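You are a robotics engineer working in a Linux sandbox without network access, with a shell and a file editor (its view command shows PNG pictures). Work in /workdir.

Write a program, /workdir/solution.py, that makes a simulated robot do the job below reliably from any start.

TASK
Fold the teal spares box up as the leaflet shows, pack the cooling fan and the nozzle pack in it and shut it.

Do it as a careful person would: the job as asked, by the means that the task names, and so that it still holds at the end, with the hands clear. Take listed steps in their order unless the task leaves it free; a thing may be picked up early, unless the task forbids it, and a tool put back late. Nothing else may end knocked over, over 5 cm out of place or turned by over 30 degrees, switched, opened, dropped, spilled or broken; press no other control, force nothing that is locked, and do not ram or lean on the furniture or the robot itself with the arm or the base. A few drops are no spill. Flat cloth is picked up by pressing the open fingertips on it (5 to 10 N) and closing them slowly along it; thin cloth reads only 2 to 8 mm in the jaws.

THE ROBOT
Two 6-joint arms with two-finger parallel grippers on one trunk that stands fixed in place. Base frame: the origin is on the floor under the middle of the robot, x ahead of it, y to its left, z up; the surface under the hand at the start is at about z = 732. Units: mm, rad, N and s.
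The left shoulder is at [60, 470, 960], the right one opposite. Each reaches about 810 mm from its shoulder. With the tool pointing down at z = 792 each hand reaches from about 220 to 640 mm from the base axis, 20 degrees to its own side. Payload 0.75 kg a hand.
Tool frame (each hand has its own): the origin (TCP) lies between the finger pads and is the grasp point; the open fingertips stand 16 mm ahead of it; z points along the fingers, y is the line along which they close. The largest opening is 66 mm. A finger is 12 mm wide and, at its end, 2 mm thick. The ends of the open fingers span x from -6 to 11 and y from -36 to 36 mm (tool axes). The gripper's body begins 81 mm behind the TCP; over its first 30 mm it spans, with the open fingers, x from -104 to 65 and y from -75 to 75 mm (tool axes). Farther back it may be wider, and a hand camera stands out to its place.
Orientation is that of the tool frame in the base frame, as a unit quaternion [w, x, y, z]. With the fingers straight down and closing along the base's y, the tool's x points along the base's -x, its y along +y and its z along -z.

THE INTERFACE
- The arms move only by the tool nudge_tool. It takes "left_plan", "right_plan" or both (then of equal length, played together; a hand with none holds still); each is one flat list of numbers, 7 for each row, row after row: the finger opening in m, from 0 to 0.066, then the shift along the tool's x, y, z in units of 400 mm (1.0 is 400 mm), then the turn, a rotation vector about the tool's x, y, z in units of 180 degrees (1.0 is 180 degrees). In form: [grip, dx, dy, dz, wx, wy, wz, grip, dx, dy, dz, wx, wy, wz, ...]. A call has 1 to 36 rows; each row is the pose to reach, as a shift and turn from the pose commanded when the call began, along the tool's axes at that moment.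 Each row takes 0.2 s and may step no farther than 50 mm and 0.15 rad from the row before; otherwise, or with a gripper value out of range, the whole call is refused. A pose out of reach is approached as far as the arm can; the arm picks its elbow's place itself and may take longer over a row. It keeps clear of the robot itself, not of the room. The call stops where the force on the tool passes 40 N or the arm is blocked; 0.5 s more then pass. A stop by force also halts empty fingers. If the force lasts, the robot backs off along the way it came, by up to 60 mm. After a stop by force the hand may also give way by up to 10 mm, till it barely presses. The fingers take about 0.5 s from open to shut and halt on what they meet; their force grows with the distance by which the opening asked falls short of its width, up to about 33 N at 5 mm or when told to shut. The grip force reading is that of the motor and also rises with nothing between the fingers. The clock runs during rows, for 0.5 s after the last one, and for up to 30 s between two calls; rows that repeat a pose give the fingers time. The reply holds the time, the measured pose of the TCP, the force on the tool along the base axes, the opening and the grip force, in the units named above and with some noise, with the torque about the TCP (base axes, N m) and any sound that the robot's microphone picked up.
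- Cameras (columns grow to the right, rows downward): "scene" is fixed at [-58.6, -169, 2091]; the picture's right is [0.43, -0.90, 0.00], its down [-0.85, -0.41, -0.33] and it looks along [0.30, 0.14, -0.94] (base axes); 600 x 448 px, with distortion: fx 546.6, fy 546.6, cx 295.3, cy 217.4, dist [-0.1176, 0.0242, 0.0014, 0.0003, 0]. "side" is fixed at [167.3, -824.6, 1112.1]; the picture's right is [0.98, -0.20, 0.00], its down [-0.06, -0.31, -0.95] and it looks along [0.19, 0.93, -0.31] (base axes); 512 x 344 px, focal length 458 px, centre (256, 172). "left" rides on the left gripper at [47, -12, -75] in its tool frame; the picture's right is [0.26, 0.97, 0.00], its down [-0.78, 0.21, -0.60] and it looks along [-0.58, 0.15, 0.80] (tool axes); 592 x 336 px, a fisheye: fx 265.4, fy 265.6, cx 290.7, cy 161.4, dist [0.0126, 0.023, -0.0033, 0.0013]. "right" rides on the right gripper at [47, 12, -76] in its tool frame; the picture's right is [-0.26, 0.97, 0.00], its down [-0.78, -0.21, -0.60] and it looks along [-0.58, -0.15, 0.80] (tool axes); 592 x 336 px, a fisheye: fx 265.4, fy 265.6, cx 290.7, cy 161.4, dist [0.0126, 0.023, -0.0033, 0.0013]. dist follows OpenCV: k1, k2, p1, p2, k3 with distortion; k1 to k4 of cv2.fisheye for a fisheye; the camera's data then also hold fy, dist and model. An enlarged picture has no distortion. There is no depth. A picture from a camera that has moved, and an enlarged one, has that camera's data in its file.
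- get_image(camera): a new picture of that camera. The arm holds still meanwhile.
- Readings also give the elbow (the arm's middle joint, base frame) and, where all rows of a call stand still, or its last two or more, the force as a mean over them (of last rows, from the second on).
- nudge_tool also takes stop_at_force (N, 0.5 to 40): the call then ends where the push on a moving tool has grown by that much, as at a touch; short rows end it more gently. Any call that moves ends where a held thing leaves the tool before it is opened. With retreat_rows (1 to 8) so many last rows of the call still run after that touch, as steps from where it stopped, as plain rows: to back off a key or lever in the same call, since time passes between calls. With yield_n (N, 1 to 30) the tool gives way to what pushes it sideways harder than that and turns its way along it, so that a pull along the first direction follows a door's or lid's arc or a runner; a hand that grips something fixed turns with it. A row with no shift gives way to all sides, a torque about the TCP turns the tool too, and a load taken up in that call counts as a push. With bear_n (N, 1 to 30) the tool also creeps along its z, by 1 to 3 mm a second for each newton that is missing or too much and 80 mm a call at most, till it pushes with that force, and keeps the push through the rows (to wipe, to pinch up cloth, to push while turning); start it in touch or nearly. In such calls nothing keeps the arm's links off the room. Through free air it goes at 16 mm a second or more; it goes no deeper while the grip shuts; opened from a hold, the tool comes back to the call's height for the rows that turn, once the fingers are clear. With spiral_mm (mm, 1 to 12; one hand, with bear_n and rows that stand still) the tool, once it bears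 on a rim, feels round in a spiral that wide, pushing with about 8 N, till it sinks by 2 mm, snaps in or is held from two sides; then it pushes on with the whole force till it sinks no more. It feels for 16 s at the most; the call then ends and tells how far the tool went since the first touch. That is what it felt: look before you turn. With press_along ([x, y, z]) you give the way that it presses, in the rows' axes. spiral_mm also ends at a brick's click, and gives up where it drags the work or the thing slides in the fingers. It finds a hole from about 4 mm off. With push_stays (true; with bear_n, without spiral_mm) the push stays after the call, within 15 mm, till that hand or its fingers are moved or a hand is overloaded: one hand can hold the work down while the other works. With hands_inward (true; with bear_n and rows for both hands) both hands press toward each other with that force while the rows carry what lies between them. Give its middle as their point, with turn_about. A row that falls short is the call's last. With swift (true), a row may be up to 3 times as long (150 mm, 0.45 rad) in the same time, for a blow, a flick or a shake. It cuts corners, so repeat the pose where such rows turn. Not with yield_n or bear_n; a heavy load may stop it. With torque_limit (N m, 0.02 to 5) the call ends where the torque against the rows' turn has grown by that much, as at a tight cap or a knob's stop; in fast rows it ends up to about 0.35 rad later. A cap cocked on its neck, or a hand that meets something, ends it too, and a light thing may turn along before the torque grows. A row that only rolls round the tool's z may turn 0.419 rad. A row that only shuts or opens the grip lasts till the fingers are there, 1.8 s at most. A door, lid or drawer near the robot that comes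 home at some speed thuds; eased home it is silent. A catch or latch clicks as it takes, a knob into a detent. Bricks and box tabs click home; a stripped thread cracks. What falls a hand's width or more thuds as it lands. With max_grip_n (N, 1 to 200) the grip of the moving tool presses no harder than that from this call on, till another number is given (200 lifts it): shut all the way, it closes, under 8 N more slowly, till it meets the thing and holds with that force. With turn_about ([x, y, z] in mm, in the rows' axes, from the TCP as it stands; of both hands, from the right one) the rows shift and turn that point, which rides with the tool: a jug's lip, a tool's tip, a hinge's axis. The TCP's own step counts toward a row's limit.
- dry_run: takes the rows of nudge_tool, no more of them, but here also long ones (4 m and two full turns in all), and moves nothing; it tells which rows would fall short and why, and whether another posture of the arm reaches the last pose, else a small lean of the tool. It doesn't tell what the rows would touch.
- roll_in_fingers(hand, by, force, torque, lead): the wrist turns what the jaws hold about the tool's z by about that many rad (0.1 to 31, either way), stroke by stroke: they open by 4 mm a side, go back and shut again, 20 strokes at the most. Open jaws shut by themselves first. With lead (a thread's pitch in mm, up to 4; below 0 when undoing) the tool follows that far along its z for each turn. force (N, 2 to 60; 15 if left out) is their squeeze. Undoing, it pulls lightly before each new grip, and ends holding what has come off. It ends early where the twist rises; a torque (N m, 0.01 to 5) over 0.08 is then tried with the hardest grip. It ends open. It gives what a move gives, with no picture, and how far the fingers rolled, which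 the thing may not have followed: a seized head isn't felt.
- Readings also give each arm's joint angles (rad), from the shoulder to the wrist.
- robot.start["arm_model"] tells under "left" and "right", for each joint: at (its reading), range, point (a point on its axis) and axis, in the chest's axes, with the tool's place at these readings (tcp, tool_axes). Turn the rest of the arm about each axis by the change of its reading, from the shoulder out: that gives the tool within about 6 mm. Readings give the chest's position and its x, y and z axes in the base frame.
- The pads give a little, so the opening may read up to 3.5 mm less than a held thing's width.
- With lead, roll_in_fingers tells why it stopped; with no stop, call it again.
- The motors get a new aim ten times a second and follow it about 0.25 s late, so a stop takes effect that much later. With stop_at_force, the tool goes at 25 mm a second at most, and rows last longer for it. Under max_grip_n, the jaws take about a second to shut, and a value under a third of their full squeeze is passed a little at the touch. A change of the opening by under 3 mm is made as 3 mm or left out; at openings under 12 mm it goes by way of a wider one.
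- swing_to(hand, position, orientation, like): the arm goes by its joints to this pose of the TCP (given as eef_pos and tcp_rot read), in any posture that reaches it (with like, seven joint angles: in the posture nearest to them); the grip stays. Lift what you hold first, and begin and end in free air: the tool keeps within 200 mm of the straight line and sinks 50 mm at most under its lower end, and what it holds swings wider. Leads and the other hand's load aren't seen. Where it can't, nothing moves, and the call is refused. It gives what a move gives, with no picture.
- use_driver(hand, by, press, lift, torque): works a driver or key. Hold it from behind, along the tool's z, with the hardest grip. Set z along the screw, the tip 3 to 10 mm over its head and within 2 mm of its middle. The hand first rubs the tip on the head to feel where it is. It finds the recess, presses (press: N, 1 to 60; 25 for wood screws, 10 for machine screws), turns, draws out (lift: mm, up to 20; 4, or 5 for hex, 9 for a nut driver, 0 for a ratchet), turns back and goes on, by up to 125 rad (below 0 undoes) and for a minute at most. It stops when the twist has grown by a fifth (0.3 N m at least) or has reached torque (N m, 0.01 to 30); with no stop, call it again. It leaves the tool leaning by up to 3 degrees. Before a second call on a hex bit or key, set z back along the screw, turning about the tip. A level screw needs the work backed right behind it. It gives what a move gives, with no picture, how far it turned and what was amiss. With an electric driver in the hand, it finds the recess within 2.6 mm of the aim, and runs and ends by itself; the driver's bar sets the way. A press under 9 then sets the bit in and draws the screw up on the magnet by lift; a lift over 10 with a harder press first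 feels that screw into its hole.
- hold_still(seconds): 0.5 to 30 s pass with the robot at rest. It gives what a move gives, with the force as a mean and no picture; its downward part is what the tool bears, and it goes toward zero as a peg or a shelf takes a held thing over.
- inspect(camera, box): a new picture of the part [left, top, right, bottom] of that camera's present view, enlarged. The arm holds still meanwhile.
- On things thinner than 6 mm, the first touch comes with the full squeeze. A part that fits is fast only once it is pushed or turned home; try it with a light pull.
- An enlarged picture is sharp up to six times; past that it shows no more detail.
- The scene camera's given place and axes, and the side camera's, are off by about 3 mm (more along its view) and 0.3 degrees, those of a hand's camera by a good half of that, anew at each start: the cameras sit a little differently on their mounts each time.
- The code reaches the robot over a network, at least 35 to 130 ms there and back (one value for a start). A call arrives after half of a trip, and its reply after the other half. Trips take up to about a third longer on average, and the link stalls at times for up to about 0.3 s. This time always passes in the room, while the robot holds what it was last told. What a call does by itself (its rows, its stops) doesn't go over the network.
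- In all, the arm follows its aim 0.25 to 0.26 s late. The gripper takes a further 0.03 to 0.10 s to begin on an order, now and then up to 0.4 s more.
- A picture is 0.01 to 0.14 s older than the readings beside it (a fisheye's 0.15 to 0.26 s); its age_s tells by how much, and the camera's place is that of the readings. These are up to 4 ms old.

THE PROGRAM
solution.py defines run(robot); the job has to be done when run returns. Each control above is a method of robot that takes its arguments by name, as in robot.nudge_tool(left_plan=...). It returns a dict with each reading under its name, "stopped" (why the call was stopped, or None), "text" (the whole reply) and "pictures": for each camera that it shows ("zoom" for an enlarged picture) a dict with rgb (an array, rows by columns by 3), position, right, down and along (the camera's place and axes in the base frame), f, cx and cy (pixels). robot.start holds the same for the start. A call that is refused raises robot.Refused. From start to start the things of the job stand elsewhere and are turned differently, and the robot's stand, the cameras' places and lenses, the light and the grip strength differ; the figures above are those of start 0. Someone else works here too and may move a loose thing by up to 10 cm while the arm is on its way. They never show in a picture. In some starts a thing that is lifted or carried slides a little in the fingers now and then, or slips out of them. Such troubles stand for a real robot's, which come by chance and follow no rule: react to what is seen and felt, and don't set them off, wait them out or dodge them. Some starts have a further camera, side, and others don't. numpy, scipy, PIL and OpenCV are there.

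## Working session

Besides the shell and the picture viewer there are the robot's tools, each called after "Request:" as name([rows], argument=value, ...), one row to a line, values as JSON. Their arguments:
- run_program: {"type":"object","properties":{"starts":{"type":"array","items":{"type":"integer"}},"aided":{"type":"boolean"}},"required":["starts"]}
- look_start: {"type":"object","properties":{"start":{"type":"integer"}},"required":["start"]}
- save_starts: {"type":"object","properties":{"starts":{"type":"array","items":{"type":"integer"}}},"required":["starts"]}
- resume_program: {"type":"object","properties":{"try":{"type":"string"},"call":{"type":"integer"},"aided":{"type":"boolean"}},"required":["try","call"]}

Start 0 reads:
clock: 0.0
left_eef_pos: [458.8, 381.8, 968.4]
left_tcp_rot: [-0.005, 0.002, 1.0, 0.002]
left_force: [0.0, 1.0, -0.1]
left_moment: [0.01, 0.03, 0.03]
left_width: 66.0
left_gripper_force: 0.0
left_joint angles: [0.216, 0.206, 0.0, 1.611, 0.0, 1.335, 0.215]
left_elbow: [177.0, 444.1, 1240.9]
right_eef_pos: [288.5, -28.6, 1040.1]
right_tcp_rot: [-0.003, 0.0, 1.0, -0.007]
right_force: [0.5, -0.9, -0.5]
right_moment: [-0.02, 0.0, 0.01]
right_width: 66.0
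right_gripper_force: 0.1
right_joint angles: [1.094, 0.538, 0.0, 0.855, 0.0, 1.763, 1.093]
right_elbow: [154.0, -287.9, 1187.0]
chest position: [0.1, 0.1, 960.1]
chest axes: [[1.0, -0.0004, 0.0], [0.0004, 1.0, 0.0], [0.0, 0.0, 1.0]]
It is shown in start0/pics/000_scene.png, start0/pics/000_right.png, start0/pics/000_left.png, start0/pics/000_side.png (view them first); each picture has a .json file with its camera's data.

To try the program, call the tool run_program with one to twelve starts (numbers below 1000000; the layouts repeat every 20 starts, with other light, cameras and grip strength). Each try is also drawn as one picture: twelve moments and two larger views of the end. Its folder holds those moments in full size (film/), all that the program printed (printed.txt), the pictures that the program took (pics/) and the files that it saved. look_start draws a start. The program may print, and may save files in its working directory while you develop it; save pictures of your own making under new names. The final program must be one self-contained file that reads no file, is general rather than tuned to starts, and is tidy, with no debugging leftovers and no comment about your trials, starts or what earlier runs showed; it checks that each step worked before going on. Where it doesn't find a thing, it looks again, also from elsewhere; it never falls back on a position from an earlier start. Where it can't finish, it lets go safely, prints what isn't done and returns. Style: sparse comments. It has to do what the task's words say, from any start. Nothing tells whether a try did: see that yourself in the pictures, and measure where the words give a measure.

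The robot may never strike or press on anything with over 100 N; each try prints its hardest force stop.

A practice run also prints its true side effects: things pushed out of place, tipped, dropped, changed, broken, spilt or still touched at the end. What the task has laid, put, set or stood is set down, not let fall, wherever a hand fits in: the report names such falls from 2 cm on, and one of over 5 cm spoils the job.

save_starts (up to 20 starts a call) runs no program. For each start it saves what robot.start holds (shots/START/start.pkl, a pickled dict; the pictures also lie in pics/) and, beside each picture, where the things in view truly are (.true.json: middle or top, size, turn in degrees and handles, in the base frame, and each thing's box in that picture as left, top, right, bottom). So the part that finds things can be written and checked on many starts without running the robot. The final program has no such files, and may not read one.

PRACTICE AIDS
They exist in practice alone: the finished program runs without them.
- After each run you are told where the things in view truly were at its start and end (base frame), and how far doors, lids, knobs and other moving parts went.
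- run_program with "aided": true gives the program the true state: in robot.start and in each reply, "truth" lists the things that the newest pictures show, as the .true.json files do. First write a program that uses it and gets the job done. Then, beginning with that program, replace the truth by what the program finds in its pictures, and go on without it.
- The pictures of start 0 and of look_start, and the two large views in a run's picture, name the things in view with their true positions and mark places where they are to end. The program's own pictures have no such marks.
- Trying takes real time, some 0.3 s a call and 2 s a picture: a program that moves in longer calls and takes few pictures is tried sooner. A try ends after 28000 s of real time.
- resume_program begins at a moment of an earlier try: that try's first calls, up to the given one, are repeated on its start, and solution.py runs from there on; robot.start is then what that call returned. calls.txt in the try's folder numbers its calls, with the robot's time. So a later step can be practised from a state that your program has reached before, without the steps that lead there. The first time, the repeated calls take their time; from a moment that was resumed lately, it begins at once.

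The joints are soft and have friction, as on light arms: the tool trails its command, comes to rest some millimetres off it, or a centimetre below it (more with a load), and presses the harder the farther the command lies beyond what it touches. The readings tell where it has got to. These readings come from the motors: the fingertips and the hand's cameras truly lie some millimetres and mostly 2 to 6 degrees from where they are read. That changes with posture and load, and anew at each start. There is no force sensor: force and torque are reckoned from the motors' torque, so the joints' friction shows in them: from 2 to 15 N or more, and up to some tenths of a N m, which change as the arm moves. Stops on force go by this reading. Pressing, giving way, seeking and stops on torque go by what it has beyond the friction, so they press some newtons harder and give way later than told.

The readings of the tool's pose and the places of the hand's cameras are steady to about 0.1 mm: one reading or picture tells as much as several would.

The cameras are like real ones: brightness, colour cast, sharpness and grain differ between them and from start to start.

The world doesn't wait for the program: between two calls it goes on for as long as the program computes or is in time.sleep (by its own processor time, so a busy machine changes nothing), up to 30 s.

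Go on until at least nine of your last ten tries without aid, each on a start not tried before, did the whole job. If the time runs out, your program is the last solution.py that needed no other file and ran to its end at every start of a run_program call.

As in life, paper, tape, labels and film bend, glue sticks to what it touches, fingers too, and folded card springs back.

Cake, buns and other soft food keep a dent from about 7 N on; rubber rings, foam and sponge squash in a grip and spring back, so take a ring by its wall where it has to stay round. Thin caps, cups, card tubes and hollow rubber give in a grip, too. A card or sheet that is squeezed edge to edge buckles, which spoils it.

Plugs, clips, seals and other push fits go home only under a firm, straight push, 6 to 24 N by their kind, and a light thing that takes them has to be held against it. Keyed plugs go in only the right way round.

```bash
cd /workdir; ls -laR . | head -60; cat start0/pics/*.json; nproc; free -g; python3 -c "import cv2, scipy, numpy; print(cv2.__version__, scipy.__version__, numpy.__version__)"
```

```text
.:
total 16
drwxr-xr-x  4 agent agent 4096 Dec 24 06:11 .
drwxr-xr-x 22 root  root  4096 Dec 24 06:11 ..
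drwxr-xr-x  2 agent agent 4096 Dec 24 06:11 pics
drwxr-xr-x  3 agent agent 4096 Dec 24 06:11 start0

./pics:
total 8
drwxr-xr-x 2 agent agent 4096 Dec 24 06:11 .
drwxr-xr-x 4 agent agent 4096 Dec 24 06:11 ..

./start0:
total 12
drwxr-xr-x 3 agent agent 4096 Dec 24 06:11 .
drwxr-xr-x 4 agent agent 4096 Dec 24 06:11 ..
drwxr-xr-x 2 agent agent 4096 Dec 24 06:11 pics

./start0/pics:
total 1236
drwxr-xr-x 2 agent agent   4096 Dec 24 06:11 .
drwxr-xr-x 3 agent agent   4096 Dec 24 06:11 ..
-rw-r--r-- 1 agent agent    270 Jan  1  1970 000_left.json
-rw-r--r-- 1 agent agent 253148 Jan  1  1970 000_left.png
-rw-r--r-- 1 agent agent    272 Jan  1  1970 000_right.json
-rw-r--r-- 1 agent agent 281995 Jan  1  1970 000_right.png
-rw-r--r-- 1 agent agent    275 Jan  1  1970 000_scene.json
-rw-r--r-- 1 agent agent 457062 Jan  1  1970 000_scene.png
-rw-r--r-- 1 agent agent    196 Jan  1  1970 000_side.json
-rw-r--r-- 1 agent agent 243742 Jan  1  1970 000_side.png
{"position": [413.2, 368.8, 1044.9], "right": [-0.2527, 0.9675, 0.0055], "down": [0.7825, 0.201, 0.5892], "along": [0.5691, 0.1532, -0.8079], "f": 265.4, "cx": 290.7, "cy": 161.4, "fy": 265.6, "dist": [0.0126, 0.023, -0.0033, 0.0013], "model": "fisheye", "age_s": 0.237}{"position": [242.4, -14.7, 1115.8], "right": [0.2557, 0.9667, -0.0137], "down": [0.779, -0.1978, 0.5949], "along": [0.5725, -0.1627, -0.8036], "f": 265.4, "cx": 290.7, "cy": 161.4, "fy": 265.6, "dist": [0.0126, 0.023, -0.0033, 0.0013], "model": "fisheye", "age_s": 0.207}{"position": [-58.6, -169.0, 2091.0], "right": [0.4316, -0.9021, 0.0], "down": [-0.8503, -0.4069, -0.3338], "along": [0.3011, 0.1441, -0.9426], "f": 546.6, "cx": 295.3, "cy": 217.4, "fy": 546.6, "dist": [-0.1176, 0.0242, 0.0014, 0.0003, 0], "model": "radial", "age_s": 0.043}{"position": [167.3, -824.6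, 1112.1], "right": [0.9792, -0.2031, 0.0], "down": [-0.0639, -0.3078, -0.9493], "along": [0.1928, 0.9295, -0.3143], "f": 458.3, "cx": 256.0, "cy": 172.0, "age_s": 0.05}2
               total        used        free      shared  buff/cache   available
Mem:               3           0           3           0           0           3
Swap:              0           0           0
4.12.0 1.16.1 2.3.5
```

View /workdir/start0/pics/000_scene.png

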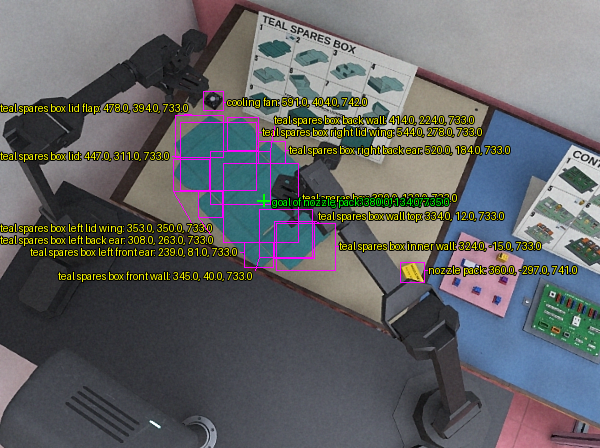

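View /workdir/start0/pics/000_right.png

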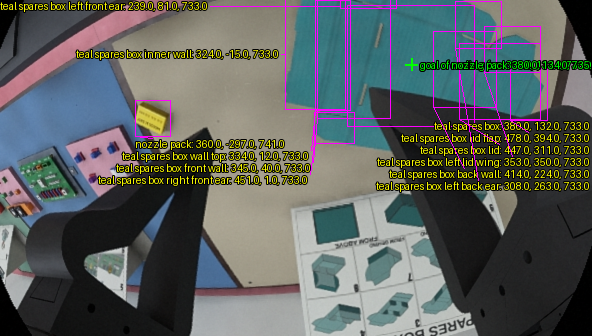

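View /workdir/start0/pics/000_left.png

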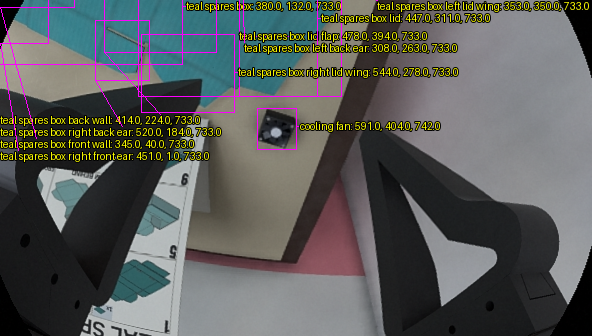

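View /workdir/start0/pics/000_side.png

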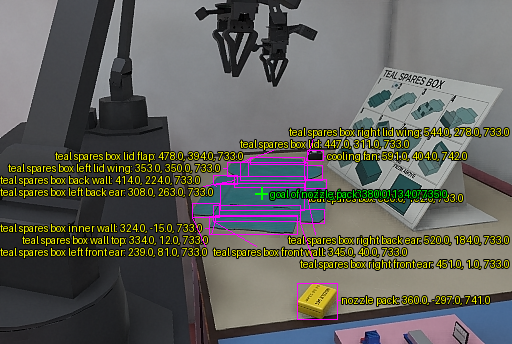

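Request:
save_starts(starts=[0,1,2,3,4,5,6,7,8,9,10,11,12,13,14,15,16,17,18,19])

```text
shots/0: start.pkl, pics/000_scene.true.json, pics/000_right.true.json, pics/000_left.true.json, pics/000_side.true.json
shots/1: start.pkl, pics/000_scene.true.json, pics/000_right.true.json, pics/000_left.true.json, pics/000_side.true.json
shots/2: start.pkl, pics/000_scene.true.json, pics/000_right.true.json, pics/000_left.true.json, pics/000_side.true.json
shots/3: start.pkl, pics/000_scene.true.json, pics/000_right.true.json, pics/000_left.true.json, pics/000_side.true.json
shots/4: start.pkl, pics/000_scene.true.json, pics/000_right.true.json, pics/000_left.true.json, pics/000_side.true.json
shots/5: start.pkl, pics/000_scene.true.json, pics/000_right.true.json, pics/000_left.true.json, pics/000_side.true.json
shots/6: start.pkl, pics/000_scene.true.json, pics/000_right.true.json, pics/000_left.true.json, pics/000_side.true.json
shots/7: start.pkl, pics/000_scene.true.json, pics/000_right.true.json, pics/000_left.true.json, pics/000_side.true.json
shots/8: start.pkl, pics/000_scene.true.json, pics/000_right.true.json, pics/000_left.true.json, pics/000_side.true.json
shots/9: start.pkl, pics/000_scene.true.json, pics/000_right.true.json, pics/000_left.true.json, pics/000_side.true.json
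shots/10: start.pkl, pics/000_scene.true.json, pics/000_right.true.json, pics/000_left.true.json, pics/000_side.true.json
shots/11: start.pkl, pics/000_scene.true.json, pics/000_right.true.json, pics/000_left.true.json, pics/000_side.true.json
shots/12: start.pkl, pics/000_scene.true.json, pics/000_right.true.json, pics/000_left.true.json, pics/000_side.true.json
shots/13: start.pkl, pics/000_scene.true.json, pics/000_right.true.json, pics/000_left.true.json, pics/000_side.true.json
shots/14: start.pkl, pics/000_scene.true.json, pics/000_right.true.json, pics/000_left.true.json, pics/000_side.true.json
shots/15: start.pkl, pics/000_scene.true.json, pics/000_right.true.json, pics/000_left.true.json, pics/000_side.true.json
shots/16: start.pkl, pics/000_scene.true.json, pics/000_right.true.json, pics/000_left.true.json, pics/000_side.true.json
shots/17: start.pkl, pics/000_scene.true.json, pics/000_right.true.json, pics/000_left.true.json, pics/000_side.true.json
shots/18: start.pkl, pics/000_scene.true.json, pics/000_right.true.json, pics/000_left.true.json, pics/000_side.true.json
shots/19: start.pkl, pics/000_scene.true.json, pics/000_right.true.json, pics/000_left.true.json, pics/000_side.true.json
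```

```bash
cd /workdir; ls -R shots | head -40; cat shots/0/pics/*scene*.true.json 2>/dev/null || find . -name "*.true.json" | head
```

```text
shots:
0
1
10
11
12
13
14
15
16
17
18
19
2
3
4
5
6
7
8
9

shots/0:
pics
start.pkl

shots/0/pics:
000_left.json
000_left.png
000_left.true.json
000_right.json
000_right.png
000_right.true.json
000_scene.json
000_scene.png
000_scene.true.json
000_side.json
000_side.png
000_side.true.json

{"time_s": 0.0, "things": [{"name": "teal spares box", "centre": [380.0, 132.0, 733.0], "size": [173.0, 143.0, 3.0], "yaw": -21.0, "tilt": 0, "foot_top_z": [732.0, 735.0], "box": [223, 163, 298, 242]}, {"name": "cooling fan", "centre": [591.0, 404.0, 742.0], "size": [40.0, 40.0, 20.0], "yaw": -98.0, "tilt": 0, "foot_top_z": [732.0, 752.0], "box": [203, 91, 223, 110]}, {"name": "teal spares box inside", "top": [380.0, 134.0, 735.0], "size": [146.0, 106.0], "yaw": -21.0}, {"name": "nozzle pack", "centre": [360.0, -297.0, 741.0], "size": [56.0, 38.0, 18.0], "yaw": -132.0, "tilt": 0, "foot_top_z": [732.0, 750.0], "box": [400, 262, 424, 282]}, {"name": "teal spares box lid flap", "centre": [478.0, 394.0, 733.0], "handles": [[484.0, 408.0, 733.0]], "moves": "turns", "axis": [0.94, -0.35, 0.0], "pivot": [471.0, 373.0, 733.0], "now": 0.0, "shut_open": [90.0, 0.0], "box": [175, 115, 223, 157]}, {"name": "teal spares box lid", "centre": [447.0, 311.0, 733.0], "moves": "turns", "axis": [0.94, -0.35, 0.0], "pivot": [424.0, 249.0, 733.0], "now": 0.0, "shut_open": [90.0, 0.0], "box": [180, 122, 256, 190]}, {"name": "teal spares box left lid wing", "centre": [353.0, 350.0, 733.0], "handles": [[341.0, 368.0, 733.0]], "moves": "turns", "axis": [0.35, 0.94, 0.0], "pivot": [370.0, 340.0, 733.0], "now": 0.0, "shut_open": [90.0, 0.0], "box": [173, 159, 209, 191]},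 {"name": "teal spares box right lid wing", "centre": [544.0, 278.0, 733.0], "handles": [[564.0, 284.0, 733.0]], "moves": "turns", "axis": [-0.35, -0.94, 0.0], "pivot": [524.0, 282.0, 733.0], "now": 0.0, "shut_open": [90.0, 0.0], "box": [227, 117, 258, 150]}, {"name": "teal spares box back wall", "centre": [414.0, 224.0, 733.0], "moves": "turns", "axis": [0.94, -0.35, 0.0], "pivot": [405.0, 199.0, 733.0], "now": -0.0, "shut_open": [90.0, 0.0], "box": [210, 151, 270, 204]}, {"name": "teal spares box left back ear", "centre": [308.0, 263.0, 733.0], "handles": [[326.0, 281.0, 733.0]], "moves": "turns", "axis": [0.94, -0.35, 0.0], "pivot": [297.0, 236.0, 733.0], "now": 0.0, "shut_open": [90.0, 0.0], "box": [198, 191, 222, 217]}, {"name": "teal spares box inner wall", "centre": [324.0, -15.0, 733.0], "handles": [[318.0, -32.0, 733.0]], "moves": "turns", "axis": [-0.94, 0.35, 0.0], "pivot": [333.0, 9.0, 733.0], "now": -0.0, "shut_open": [90.0, 0.0], "box": [276, 223, 335, 270]}, {"name": "teal spares box right back ear", "centre": [520.0, 184.0, 733.0], "handles": [[524.0, 206.0, 733.0]], "moves": "turns", "axis": [0.94, -0.35, 0.0], "pivot": [510.0, 156.0, 733.0], "now": 0.0, "shut_open": [90.0, 0.0], "box": [258, 141, 285, 163]}, {"name": "teal spares box wall top", "centre": [334.0, 12.0, 733.0], "moves": "turns", "axis": [-0.94, 0.35, 0.0], "pivot": [336.0, 16.0, 733.0], "now": -0.0, "shut_open": [90.0, 0.0], "box": [274, 221, 314, 258]}, {"name": "teal spares box front wall", "centre": [345.0, 40.0, 733.0], "moves": "turns", "axis": [-0.94, 0.35, 0.0], "pivot": [354.0, 65.0, 733.0], "now": -0.0, "shut_open": [90.0, 0.0], "box": [259, 209, 312, 257]}, {"name": "teal spares box left front ear", "centre": [239.0, 81.0, 733.0], "handles": [[241.0, 56.0, 733.0]], "moves": "turns",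 "axis": [-0.94, 0.35, 0.0], "pivot": [249.0, 109.0, 733.0], "now": -0.0, "shut_open": [90.0, 0.0], "box": [244, 242, 273, 267]}, {"name": "teal spares box right front ear", "centre": [451.0, 1.0, 733.0], "handles": [[439.0, -19.0, 733.0]], "moves": "turns", "axis": [-0.94, 0.35, 0.0], "pivot": [462.0, 28.0, 733.0], "now": -0.0, "shut_open": [90.0, 0.0]}]}
```

```bash
cd /workdir; python3 -c "
import json,glob,pickle
for s in range(20):
    th={}
    for c in ['scene','right','left','side']:
        for t in json.load(open(f'shots/{s}/pics/000_{c}.true.json'))['things']:
            th[t['name']]=t
    b=th['teal spares box']
    d=pickle.load(open(f'shots/{s}/start.pkl','rb'))
    print(s,b['centre'],b['size'],b['yaw'],th['teal spares box inside']['size'],'fan',th['cooling fan']['centre'],th['cooling fan']['size'],th['cooling fan']['yaw'],'noz',th['nozzle pack']['centre'],th['nozzle pack']['size'],th['nozzle pack']['yaw'],len(th))
    if s==0:
        for k in th: print(json.dumps(th[k]))
d=pickle.load(open('shots/0/start.pkl','rb'))
for k,v in d.items():
    if k!='pictures': print(k,v)
print({k:{kk:(vv if kk!='rgb' else vv.shape) for kk,vv in v.items()} for k,v in d['pictures'].items()})
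"
```

```text
0 [380.0, 132.0, 733.0] [173.0, 143.0, 3.0] -21.0 [146.0, 106.0] fan [591.0, 404.0, 742.0] [40.0, 40.0, 20.0] -98.0 noz [360.0, -297.0, 741.0] [56.0, 38.0, 18.0] -132.0 16
{"name": "teal spares box", "centre": [380.0, 132.0, 733.0], "size": [173.0, 143.0, 3.0], "yaw": -21.0, "tilt": 0, "foot_top_z": [732.0, 735.0], "box": [220, 183, 304, 210]}
{"name": "cooling fan", "centre": [591.0, 404.0, 742.0], "size": [40.0, 40.0, 20.0], "yaw": -98.0, "tilt": 0, "foot_top_z": [732.0, 752.0], "box": [307, 150, 323, 160]}
{"name": "teal spares box inside", "top": [380.0, 134.0, 735.0], "size": [146.0, 106.0], "yaw": -21.0}
{"name": "nozzle pack", "centre": [360.0, -297.0, 741.0], "size": [56.0, 38.0, 18.0], "yaw": -132.0, "tilt": 0, "foot_top_z": [732.0, 750.0], "box": [297, 283, 337, 319]}
{"name": "teal spares box lid flap", "centre": [478.0, 394.0, 733.0], "handles": [[484.0, 408.0, 733.0]], "moves": "turns", "axis": [0.94, -0.35, 0.0], "pivot": [471.0, 373.0, 733.0], "now": 0.0, "shut_open": [90.0, 0.0], "box": [250, 157, 304, 164]}
{"name": "teal spares box lid", "centre": [447.0, 311.0, 733.0], "moves": "turns", "axis": [0.94, -0.35, 0.0], "pivot": [424.0, 249.0, 733.0], "now": 0.0, "shut_open": [90.0, 0.0], "box": [240, 162, 307, 180]}
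{"name": "teal spares box left lid wing", "centre": [353.0, 350.0, 733.0], "handles": [[341.0, 368.0, 733.0]], "moves": "turns", "axis": [0.35, 0.94, 0.0], "pivot": [370.0, 340.0, 733.0], "now": 0.0, "shut_open": [90.0, 0.0], "box": [227, 162, 248, 176]}
{"name": "teal spares box right lid wing", "centre": [544.0, 278.0, 733.0], "handles": [[564.0, 284.0, 733.0]], "moves": "turns", "axis": [-0.35, -0.94, 0.0], "pivot": [524.0, 282.0, 733.0], "now": 0.0, "shut_open": [90.0, 0.0], "box": [304, 165, 322, 180]}
{"name": "teal spares box back wall", "centre": [414.0, 224.0, 733.0], "moves": "turns", "axis": [0.94, -0.35, 0.0], "pivot": [405.0, 199.0, 733.0], "now": -0.0, "shut_open": [90.0, 0.0], "box": [234, 176, 305, 187]}
{"name": "teal spares box left back ear", "centre": [308.0, 263.0, 733.0], "handles": [[326.0, 281.0, 733.0]], "moves": "turns", "axis": [0.94, -0.35, 0.0], "pivot": [297.0, 236.0, 733.0], "now": 0.0, "shut_open": [90.0, 0.0], "box": [213, 175, 237, 184]}
{"name": "teal spares box inner wall", "centre": [324.0, -15.0, 733.0], "handles": [[318.0, -32.0, 733.0]], "moves": "turns", "axis": [-0.94, 0.35, 0.0], "pivot": [333.0, 9.0, 733.0], "now": -0.0, "shut_open": [90.0, 0.0], "box": [209, 216, 297, 234]}
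{"name": "teal spares box right back ear", "centre": [520.0, 184.0, 733.0], "handles": [[524.0, 206.0, 733.0]], "moves": "turns", "axis": [0.94, -0.35, 0.0], "pivot": [510.0, 156.0, 733.0], "now": 0.0, "shut_open": [90.0, 0.0], "box": [305, 179, 326, 188]}
{"name": "teal spares box wall top", "centre": [334.0, 12.0, 733.0], "moves": "turns", "axis": [-0.94, 0.35, 0.0], "pivot": [336.0, 16.0, 733.0], "now": -0.0, "shut_open": [90.0, 0.0], "box": [215, 215, 297, 221]}
{"name": "teal spares box front wall", "centre": [345.0, 40.0, 733.0], "moves": "turns", "axis": [-0.94, 0.35, 0.0], "pivot": [354.0, 65.0, 733.0], "now": -0.0, "shut_open": [90.0, 0.0], "box": [213, 205, 300, 221]}
{"name": "teal spares box left front ear", "centre": [239.0, 81.0, 733.0], "handles": [[241.0, 56.0, 733.0]], "moves": "turns", "axis": [-0.94, 0.35, 0.0], "pivot": [249.0, 109.0, 733.0], "now": -0.0, "shut_open": [90.0, 0.0], "box": [192, 203, 219, 217]}
{"name": "teal spares box right front ear", "centre": [451.0, 1.0, 733.0], "handles": [[439.0, -19.0, 733.0]], "moves": "turns", "axis": [-0.94, 0.35, 0.0], "pivot": [462.0, 28.0, 733.0], "now": -0.0, "shut_open": [90.0, 0.0], "box": [300, 209, 324, 223]}
1 [420.0, 202.0, 733.0] [173.0, 143.0, 3.0] 160.0 [146.0, 106.0] fan [477.0, 435.0, 742.0] [40.0, 40.0, 20.0] 96.0 noz [483.0, -178.0, 741.0] [56.0, 38.0, 18.0] -175.0 16
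2 [429.0, 132.0, 733.0] [173.0, 143.0, 3.0] -169.0 [146.0, 106.0] fan [371.0, 354.0, 742.0] [40.0, 40.0, 20.0] -167.0 noz [579.0, -296.0, 741.0] [56.0, 38.0, 18.0] 151.0 16
3 [358.0, 30.0, 733.0] [173.0, 143.0, 3.0] -150.0 [146.0, 106.0] fan [471.0, 310.0, 742.0] [40.0, 40.0, 20.0] -88.0 noz [317.0, -356.0, 741.0] [56.0, 38.0, 18.0] -140.0 16
4 [427.0, 192.0, 733.0] [173.0, 143.0, 3.0] 153.0 [146.0, 106.0] fan [377.0, 451.0, 742.0] [40.0, 40.0, 20.0] 96.0 noz [418.0, -183.0, 741.0] [56.0, 38.0, 18.0] 45.0 16
5 [450.0, 42.0, 733.0] [173.0, 143.0, 3.0] -6.0 [146.0, 106.0] fan [367.0, 396.0, 742.0] [40.0, 40.0, 20.0] -39.0 noz [548.0, -338.0, 741.0] [56.0, 38.0, 18.0] -62.0 16
6 [407.0, 112.0, 733.0] [173.0, 143.0, 3.0] 146.0 [146.0, 106.0] fan [409.0, 360.0, 742.0] [40.0, 40.0, 20.0] 99.0 noz [479.0, -149.0, 741.0] [56.0, 38.0, 18.0] -84.0 16
7 [398.0, 86.0, 733.0] [173.0, 143.0, 3.0] -168.0 [146.0, 106.0] fan [388.0, 346.0, 742.0] [40.0, 40.0, 20.0] 99.0 noz [585.0, -212.0, 741.0] [56.0, 38.0, 18.0] -108.0 16
8 [469.0, 98.0, 733.0] [173.0, 143.0, 3.0] 166.0 [146.0, 106.0] fan [530.0, 335.0, 742.0] [40.0, 40.0, 20.0] -164.0 noz [487.0, -253.0, 741.0] [56.0, 38.0, 18.0] -101.0 16
9 [472.0, 101.0, 733.0] [173.0, 143.0, 3.0] 141.0 [146.0, 106.0] fan [464.0, 339.0, 742.0] [40.0, 40.0, 20.0] 86.0 noz [543.0, -303.0, 741.0] [56.0, 38.0, 18.0] -29.0 16
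10 [396.0, 102.0, 733.0] [173.0, 143.0, 3.0] -172.0 [146.0, 106.0] fan [367.0, 375.0, 742.0] [40.0, 40.0, 20.0] -71.0 noz [433.0, -303.0, 741.0] [56.0, 38.0, 18.0] 179.0 16
11 [477.0, 160.0, 733.0] [173.0, 143.0, 3.0] -175.0 [146.0, 106.0] fan [462.0, 442.0, 742.0] [40.0, 40.0, 20.0] 92.0 noz [366.0, -181.0, 741.0] [56.0, 38.0, 18.0] 151.0 16
12 [383.0, 12.0, 733.0] [173.0, 143.0, 3.0] 166.0 [146.0, 106.0] fan [305.0, 317.0, 742.0] [40.0, 40.0, 20.0] -106.0 noz [529.0, -314.0, 741.0] [56.0, 38.0, 18.0] -128.0 16
13 [449.0, 37.0, 733.0] [173.0, 143.0, 3.0] 164.0 [146.0, 106.0] fan [482.0, 395.0, 742.0] [40.0, 40.0, 20.0] 17.0 noz [574.0, -229.0, 741.0] [56.0, 38.0, 18.0] -13.0 16
14 [457.0, 20.0, 733.0] [173.0, 143.0, 3.0] -176.0 [146.0, 106.0] fan [682.0, 379.0, 742.0] [40.0, 40.0, 20.0] 87.0 noz [530.0, -344.0, 741.0] [56.0, 38.0, 18.0] -165.0 16
15 [452.0, 66.0, 733.0] [173.0, 143.0, 3.0] -5.0 [146.0, 106.0] fan [293.0, 403.0, 742.0] [40.0, 40.0, 20.0] -152.0 noz [324.0, -278.0, 741.0] [56.0, 38.0, 18.0] -180.0 16
16 [455.0, 51.0, 733.0] [173.0, 143.0, 3.0] -16.0 [146.0, 106.0] fan [373.0, 399.0, 742.0] [40.0, 40.0, 20.0] 90.0 noz [404.0, -305.0, 741.0] [56.0, 38.0, 18.0] -56.0 16
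17 [466.0, 129.0, 733.0] [173.0, 143.0, 3.0] 167.0 [146.0, 106.0] fan [653.0, 336.0, 742.0] [40.0, 40.0, 20.0] -109.0 noz [478.0, -232.0, 741.0] [56.0, 38.0, 18.0] -21.0 16
18 [465.0, -22.0, 733.0] [173.0, 143.0, 3.0] 16.0 [146.0, 106.0] fan [538.0, 307.0, 742.0] [40.0, 40.0, 20.0] 100.0 noz [477.0, -308.0, 741.0] [56.0, 38.0, 18.0] -29.0 16
19 [471.0, 144.0, 733.0] [173.0, 143.0, 3.0] 169.0 [146.0, 106.0] fan [389.0, 441.0, 742.0] [40.0, 40.0, 20.0] 62.0 noz [630.0, -159.0, 741.0] [56.0, 38.0, 18.0] -145.0 13
stopped None
text clock: 0.0
left_eef_pos: [458.8, 381.8, 968.4]
left_tcp_rot: [-0.005, 0.002, 1.0, 0.002]
left_force: [0.0, 1.0, -0.1]
left_moment: [0.01, 0.03, 0.03]
left_width: 66.0
left_gripper_force: 0.0
left_joint angles: [0.216, 0.206, 0.0, 1.611, 0.0, 1.335, 0.215]
left_elbow: [177.0, 444.1, 1240.9]
right_eef_pos: [288.5, -28.6, 1040.1]
right_tcp_rot: [-0.003, 0.0, 1.0, -0.007]
right_force: [0.5, -0.9, -0.5]
right_moment: [-0.02, 0.0, 0.01]
right_width: 66.0
right_gripper_force: 0.1
right_joint angles: [1.094, 0.538, 0.0, 0.855, 0.0, 1.763, 1.093]
right_elbow: [154.0, -287.9, 1187.0]
chest position: [0.1, 0.1, 960.1]
chest axes: [[1.0, -0.0004, 0.0], [0.0004, 1.0, 0.0], [0.0, 0.0, 1.0]]
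clock 0.0
left_eef_pos [458.8, 381.8, 968.4]
left_tcp_rot [-0.005, 0.002, 1.0, 0.002]
left_force [0.0, 1.0, -0.1]
left_moment [0.01, 0.03, 0.03]
left_width 66.0
left_gripper_force 0.0
left_joint angles [0.216, 0.206, 0.0, 1.611, 0.0, 1.335, 0.215]
left_elbow [177.0, 444.1, 1240.9]
right_eef_pos [288.5, -28.6, 1040.1]
right_tcp_rot [-0.003, 0.0, 1.0, -0.007]
right_force [0.5, -0.9, -0.5]
right_moment [-0.02, 0.0, 0.01]
right_width 66.0
right_gripper_force 0.1
right_joint angles [1.094, 0.538, 0.0, 0.855, 0.0, 1.763, 1.093]
right_elbow [154.0, -287.9, 1187.0]
chest position [0.1, 0.1, 960.1]
chest axes [[1.0, -0.0004, 0.0], [0.0004, 1.0, 0.0], [0.0, 0.0, 1.0]]
arm_model {'left': {'at': [0.21712, 0.20665, 0.0, 1.61094, -0.0007, 1.33588, 0.21398], 'range': [[-3.05433, 3.05433], [-1.81514, 1.22173], [0.0, 0.0], [0.03491, 3.10669], [-3.05433, 3.05433], [-1.8326, 2.19911], [-3.05433, 3.05433]], 'point': [[60.0, 470.0, -48.0], [60.0, 470.0, 0.0], [60.0, 470.0, 0.0], [177.0, 444.2, 281.4], [366.4, 402.4, 232.5], [461.1, 381.5, 208.1], [459.9, 381.8, 103.4]], 'axis': [[0.0, 0.0, -1.0], [0.2155, 0.9765, 0.0], [0.0, 0.0, 0.0], [0.2155, 0.9765, 0.0], [-0.9469, 0.2089, 0.2443], [0.2156, 0.9765, 0.0006], [0.0114, -0.0031, 0.9999]], 'slides': [False, False, False, False, False, False, False], 'tcp': [458.9, 382.1, 8.4], 'tool_axes': [[-0.9999, 0.0024, 0.0107], [0.0025, 1.0, 0.0031], [-0.0106, 0.0031, -0.9999]]}, 'right': {'at': [1.09362, 0.53809, 0.0, 0.85573, -0.00035, 1.76243, 1.0917], 'range': [[-3.05433, 3.05433], [-1.81514, 1.22173], [0.0, 0.0], [0.03491, 3.10669], [-3.05433, 3.05433], [-1.8326, 2.19911], [-3.05433, 3.05433]], 'point': [[60.0, -470.0, -48.0], [60.0, -470.0, 0.0], [60.0, -470.0, 0.0], [154.1, -288.0, 227.1], [244.5, -113.1, 262.3], [289.7, -25.6, 279.9], [289.0, -27.0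, 175.1]], 'axis': [[0.0, 0.0, 1.0], [-0.8883, 0.4592, 0.0], [0.0, 0.0, 0.0], [-0.8883, 0.4592, 0.0], [0.4521, 0.8745, 0.176], [-0.8883, 0.4593, -0.0003], [-0.0065, -0.0132, -0.9999]], 'slides': [False, False, False, False, False, False, False], 'tcp': [288.5, -28.3, 80.1], 'tool_axes': [[-1.0, -0.001, 0.0057], [-0.0011, 0.9999, -0.0132], [-0.0057, -0.0132, -0.9999]]}}
{'scene': {'position': array([ -58.6, -169. , 2091. ]), 'right': array([ 0.4316, -0.9021,  0.    ]), 'down': array([-0.8503, -0.4069, -0.3338]), 'along': array([ 0.3011,  0.1441, -0.9426]), 'f': 546.6, 'cx': 295.3, 'cy': 217.4, 'fy': 546.6, 'dist': array([-0.1176,  0.0242,  0.0014,  0.0003,  0.    ]), 'model': 'radial', 'age_s': 0.043, 'rgb': (448, 600, 3)}, 'right': {'position': array([ 242.4,  -14.7, 1115.8]), 'right': array([ 0.2557,  0.9667, -0.0137]), 'down': array([ 0.779 , -0.1978,  0.5949]), 'along': array([ 0.5725, -0.1627, -0.8036]), 'f': 265.4, 'cx': 290.7, 'cy': 161.4, 'fy': 265.6, 'dist': array([ 0.0126,  0.023 , -0.0033,  0.0013]), 'model': 'fisheye', 'age_s': 0.207, 'rgb': (336, 592, 3)}, 'left': {'position': array([ 413.2,  368.8, 1044.9]), 'right': array([-0.2527,  0.9675,  0.0055]), 'down': array([0.7825, 0.201 , 0.5892]), 'along': array([ 0.5691,  0.1532, -0.8079]), 'f': 265.4, 'cx': 290.7, 'cy': 161.4, 'fy': 265.6, 'dist': array([ 0.0126,  0.023 , -0.0033,  0.0013]), 'model': 'fisheye', 'age_s': 0.237, 'rgb': (336, 592, 3)}, 'side': {'position': array([ 167.3, -824.6, 1112.1]), 'right': array([ 0.9792, -0.2031,  0.    ]), 'down': array([-0.0639, -0.3078, -0.9493]), 'along': array([ 0.1928,  0.9295, -0.3143]), 'f': 458.3, 'cx': 256.0, 'cy': 172.0, 'age_s': 0.05, 'rgb': (344, 512, 3)}}
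```

```bash
cd /workdir; mkdir -p v; python3 -c "
from PIL import Image
ims=[Image.open(f'shots/{s}/pics/000_scene.png') for s in range(20)]
print([i.size for i in ims])
for k in range(0,20,6):
    M=Image.new('RGB',(1800,896))
    for j,i in enumerate(ims[k:k+6]): M.paste(i,(600*(j%3),448*(j//3)))
    M.save(f'v/sc{k}.png')
"
```

```text
[(600, 448), (600, 448), (600, 448), (600, 448), (600, 448), (600, 448), (600, 448), (600, 448), (600, 448), (600, 448), (600, 448), (600, 448), (600, 448), (600, 448), (600, 448), (600, 448), (600, 448), (600, 448), (600, 448), (600, 448)]
```

View /workdir/v/sc0.png

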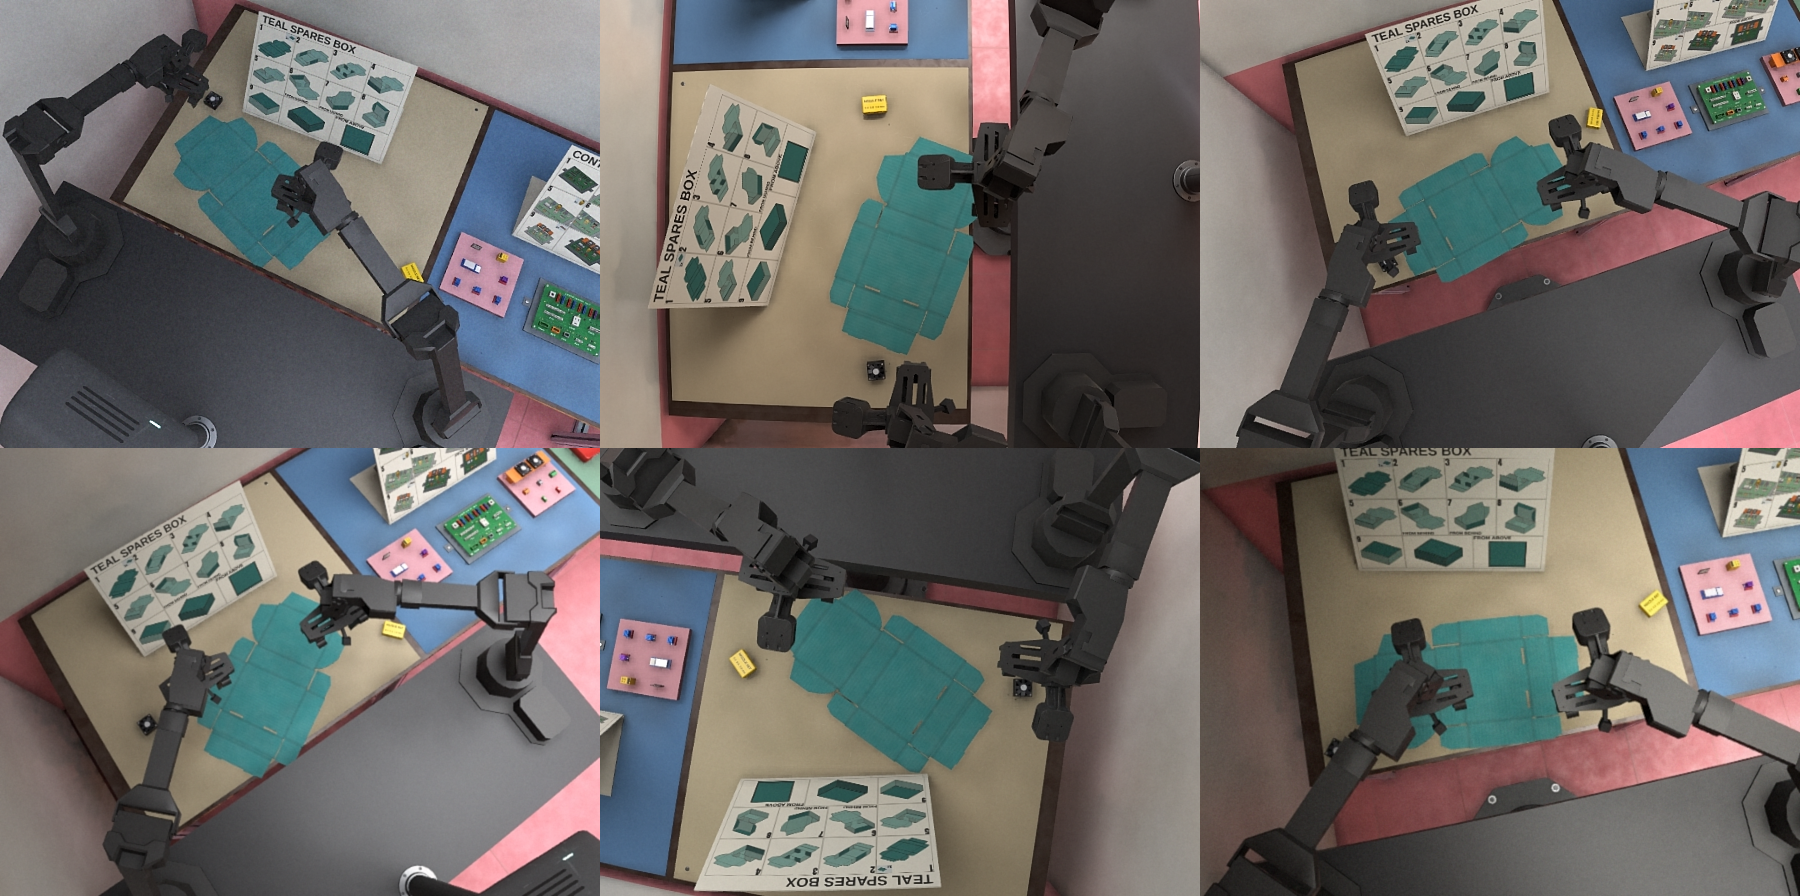

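View /workdir/v/sc6.png

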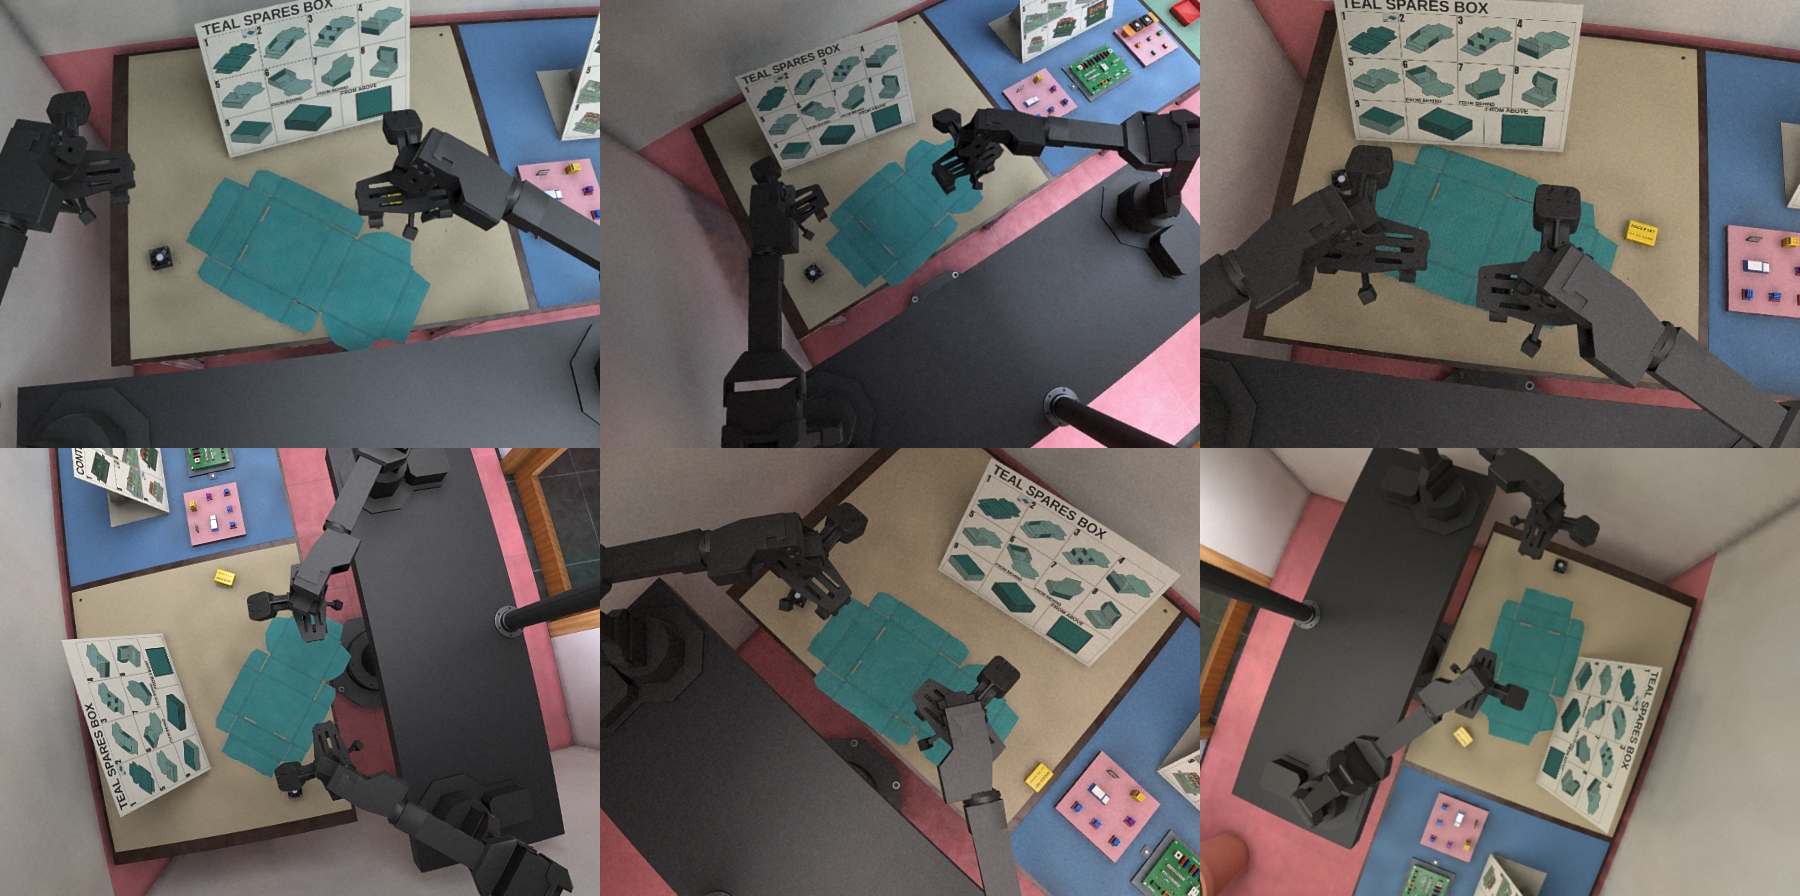

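View /workdir/v/sc12.png

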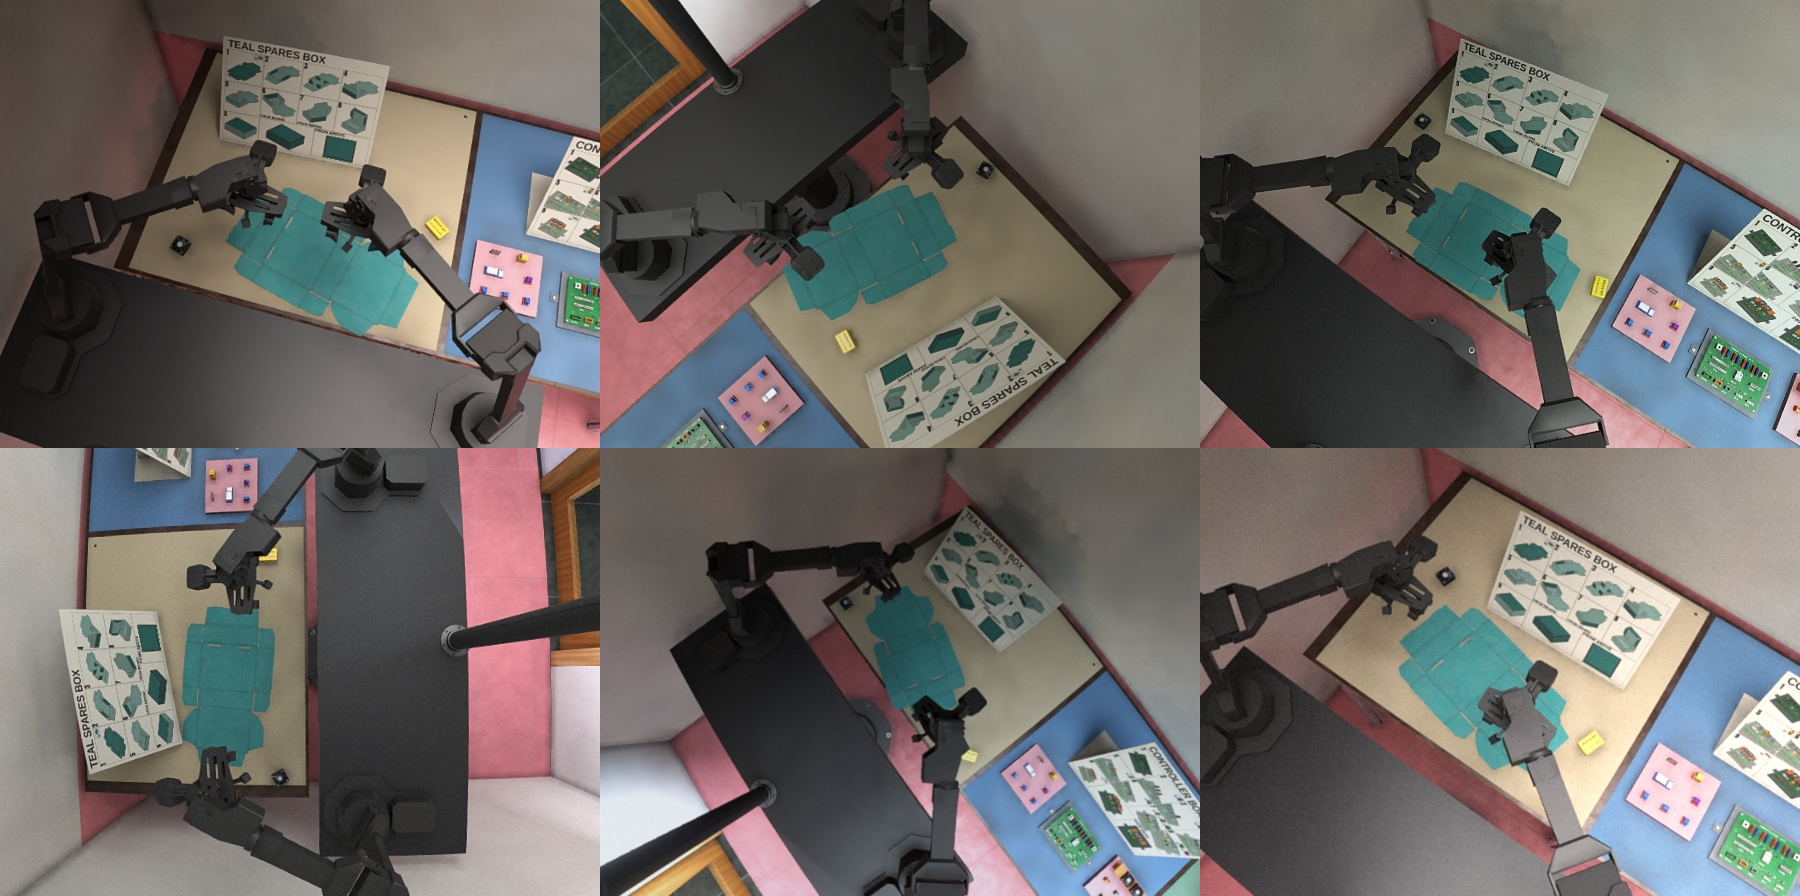

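```bash
cd /workdir; cat > solution.py <<'EOF'
import numpy as np
from PIL import Image
def run(robot):
    print(robot.start.get('truth'))
    def z(cam, box, name):
        r = robot.inspect(camera=cam, box=box)
        p = r['pictures']['zoom']
        print({k:(v if k!='rgb' else v.shape) for k,v in p.items()})
        print(r['text'])
        Image.fromarray(p['rgb']).save(name+'.png')
    z('scene',[150,0,390,170],'leaf')
    z('scene',[150,0,270,90],'leaf1')
    z('scene',[260,0,380,90],'leaf2')
    z('scene',[155,75,275,165],'leaf3')
    z('scene',[265,75,385,165],'leaf4')
    z('scene',[160,40,260,115],'leaf5')
    z('scene',[270,40,370,115],'leaf6')
EOF
```

```text
(no output)
```

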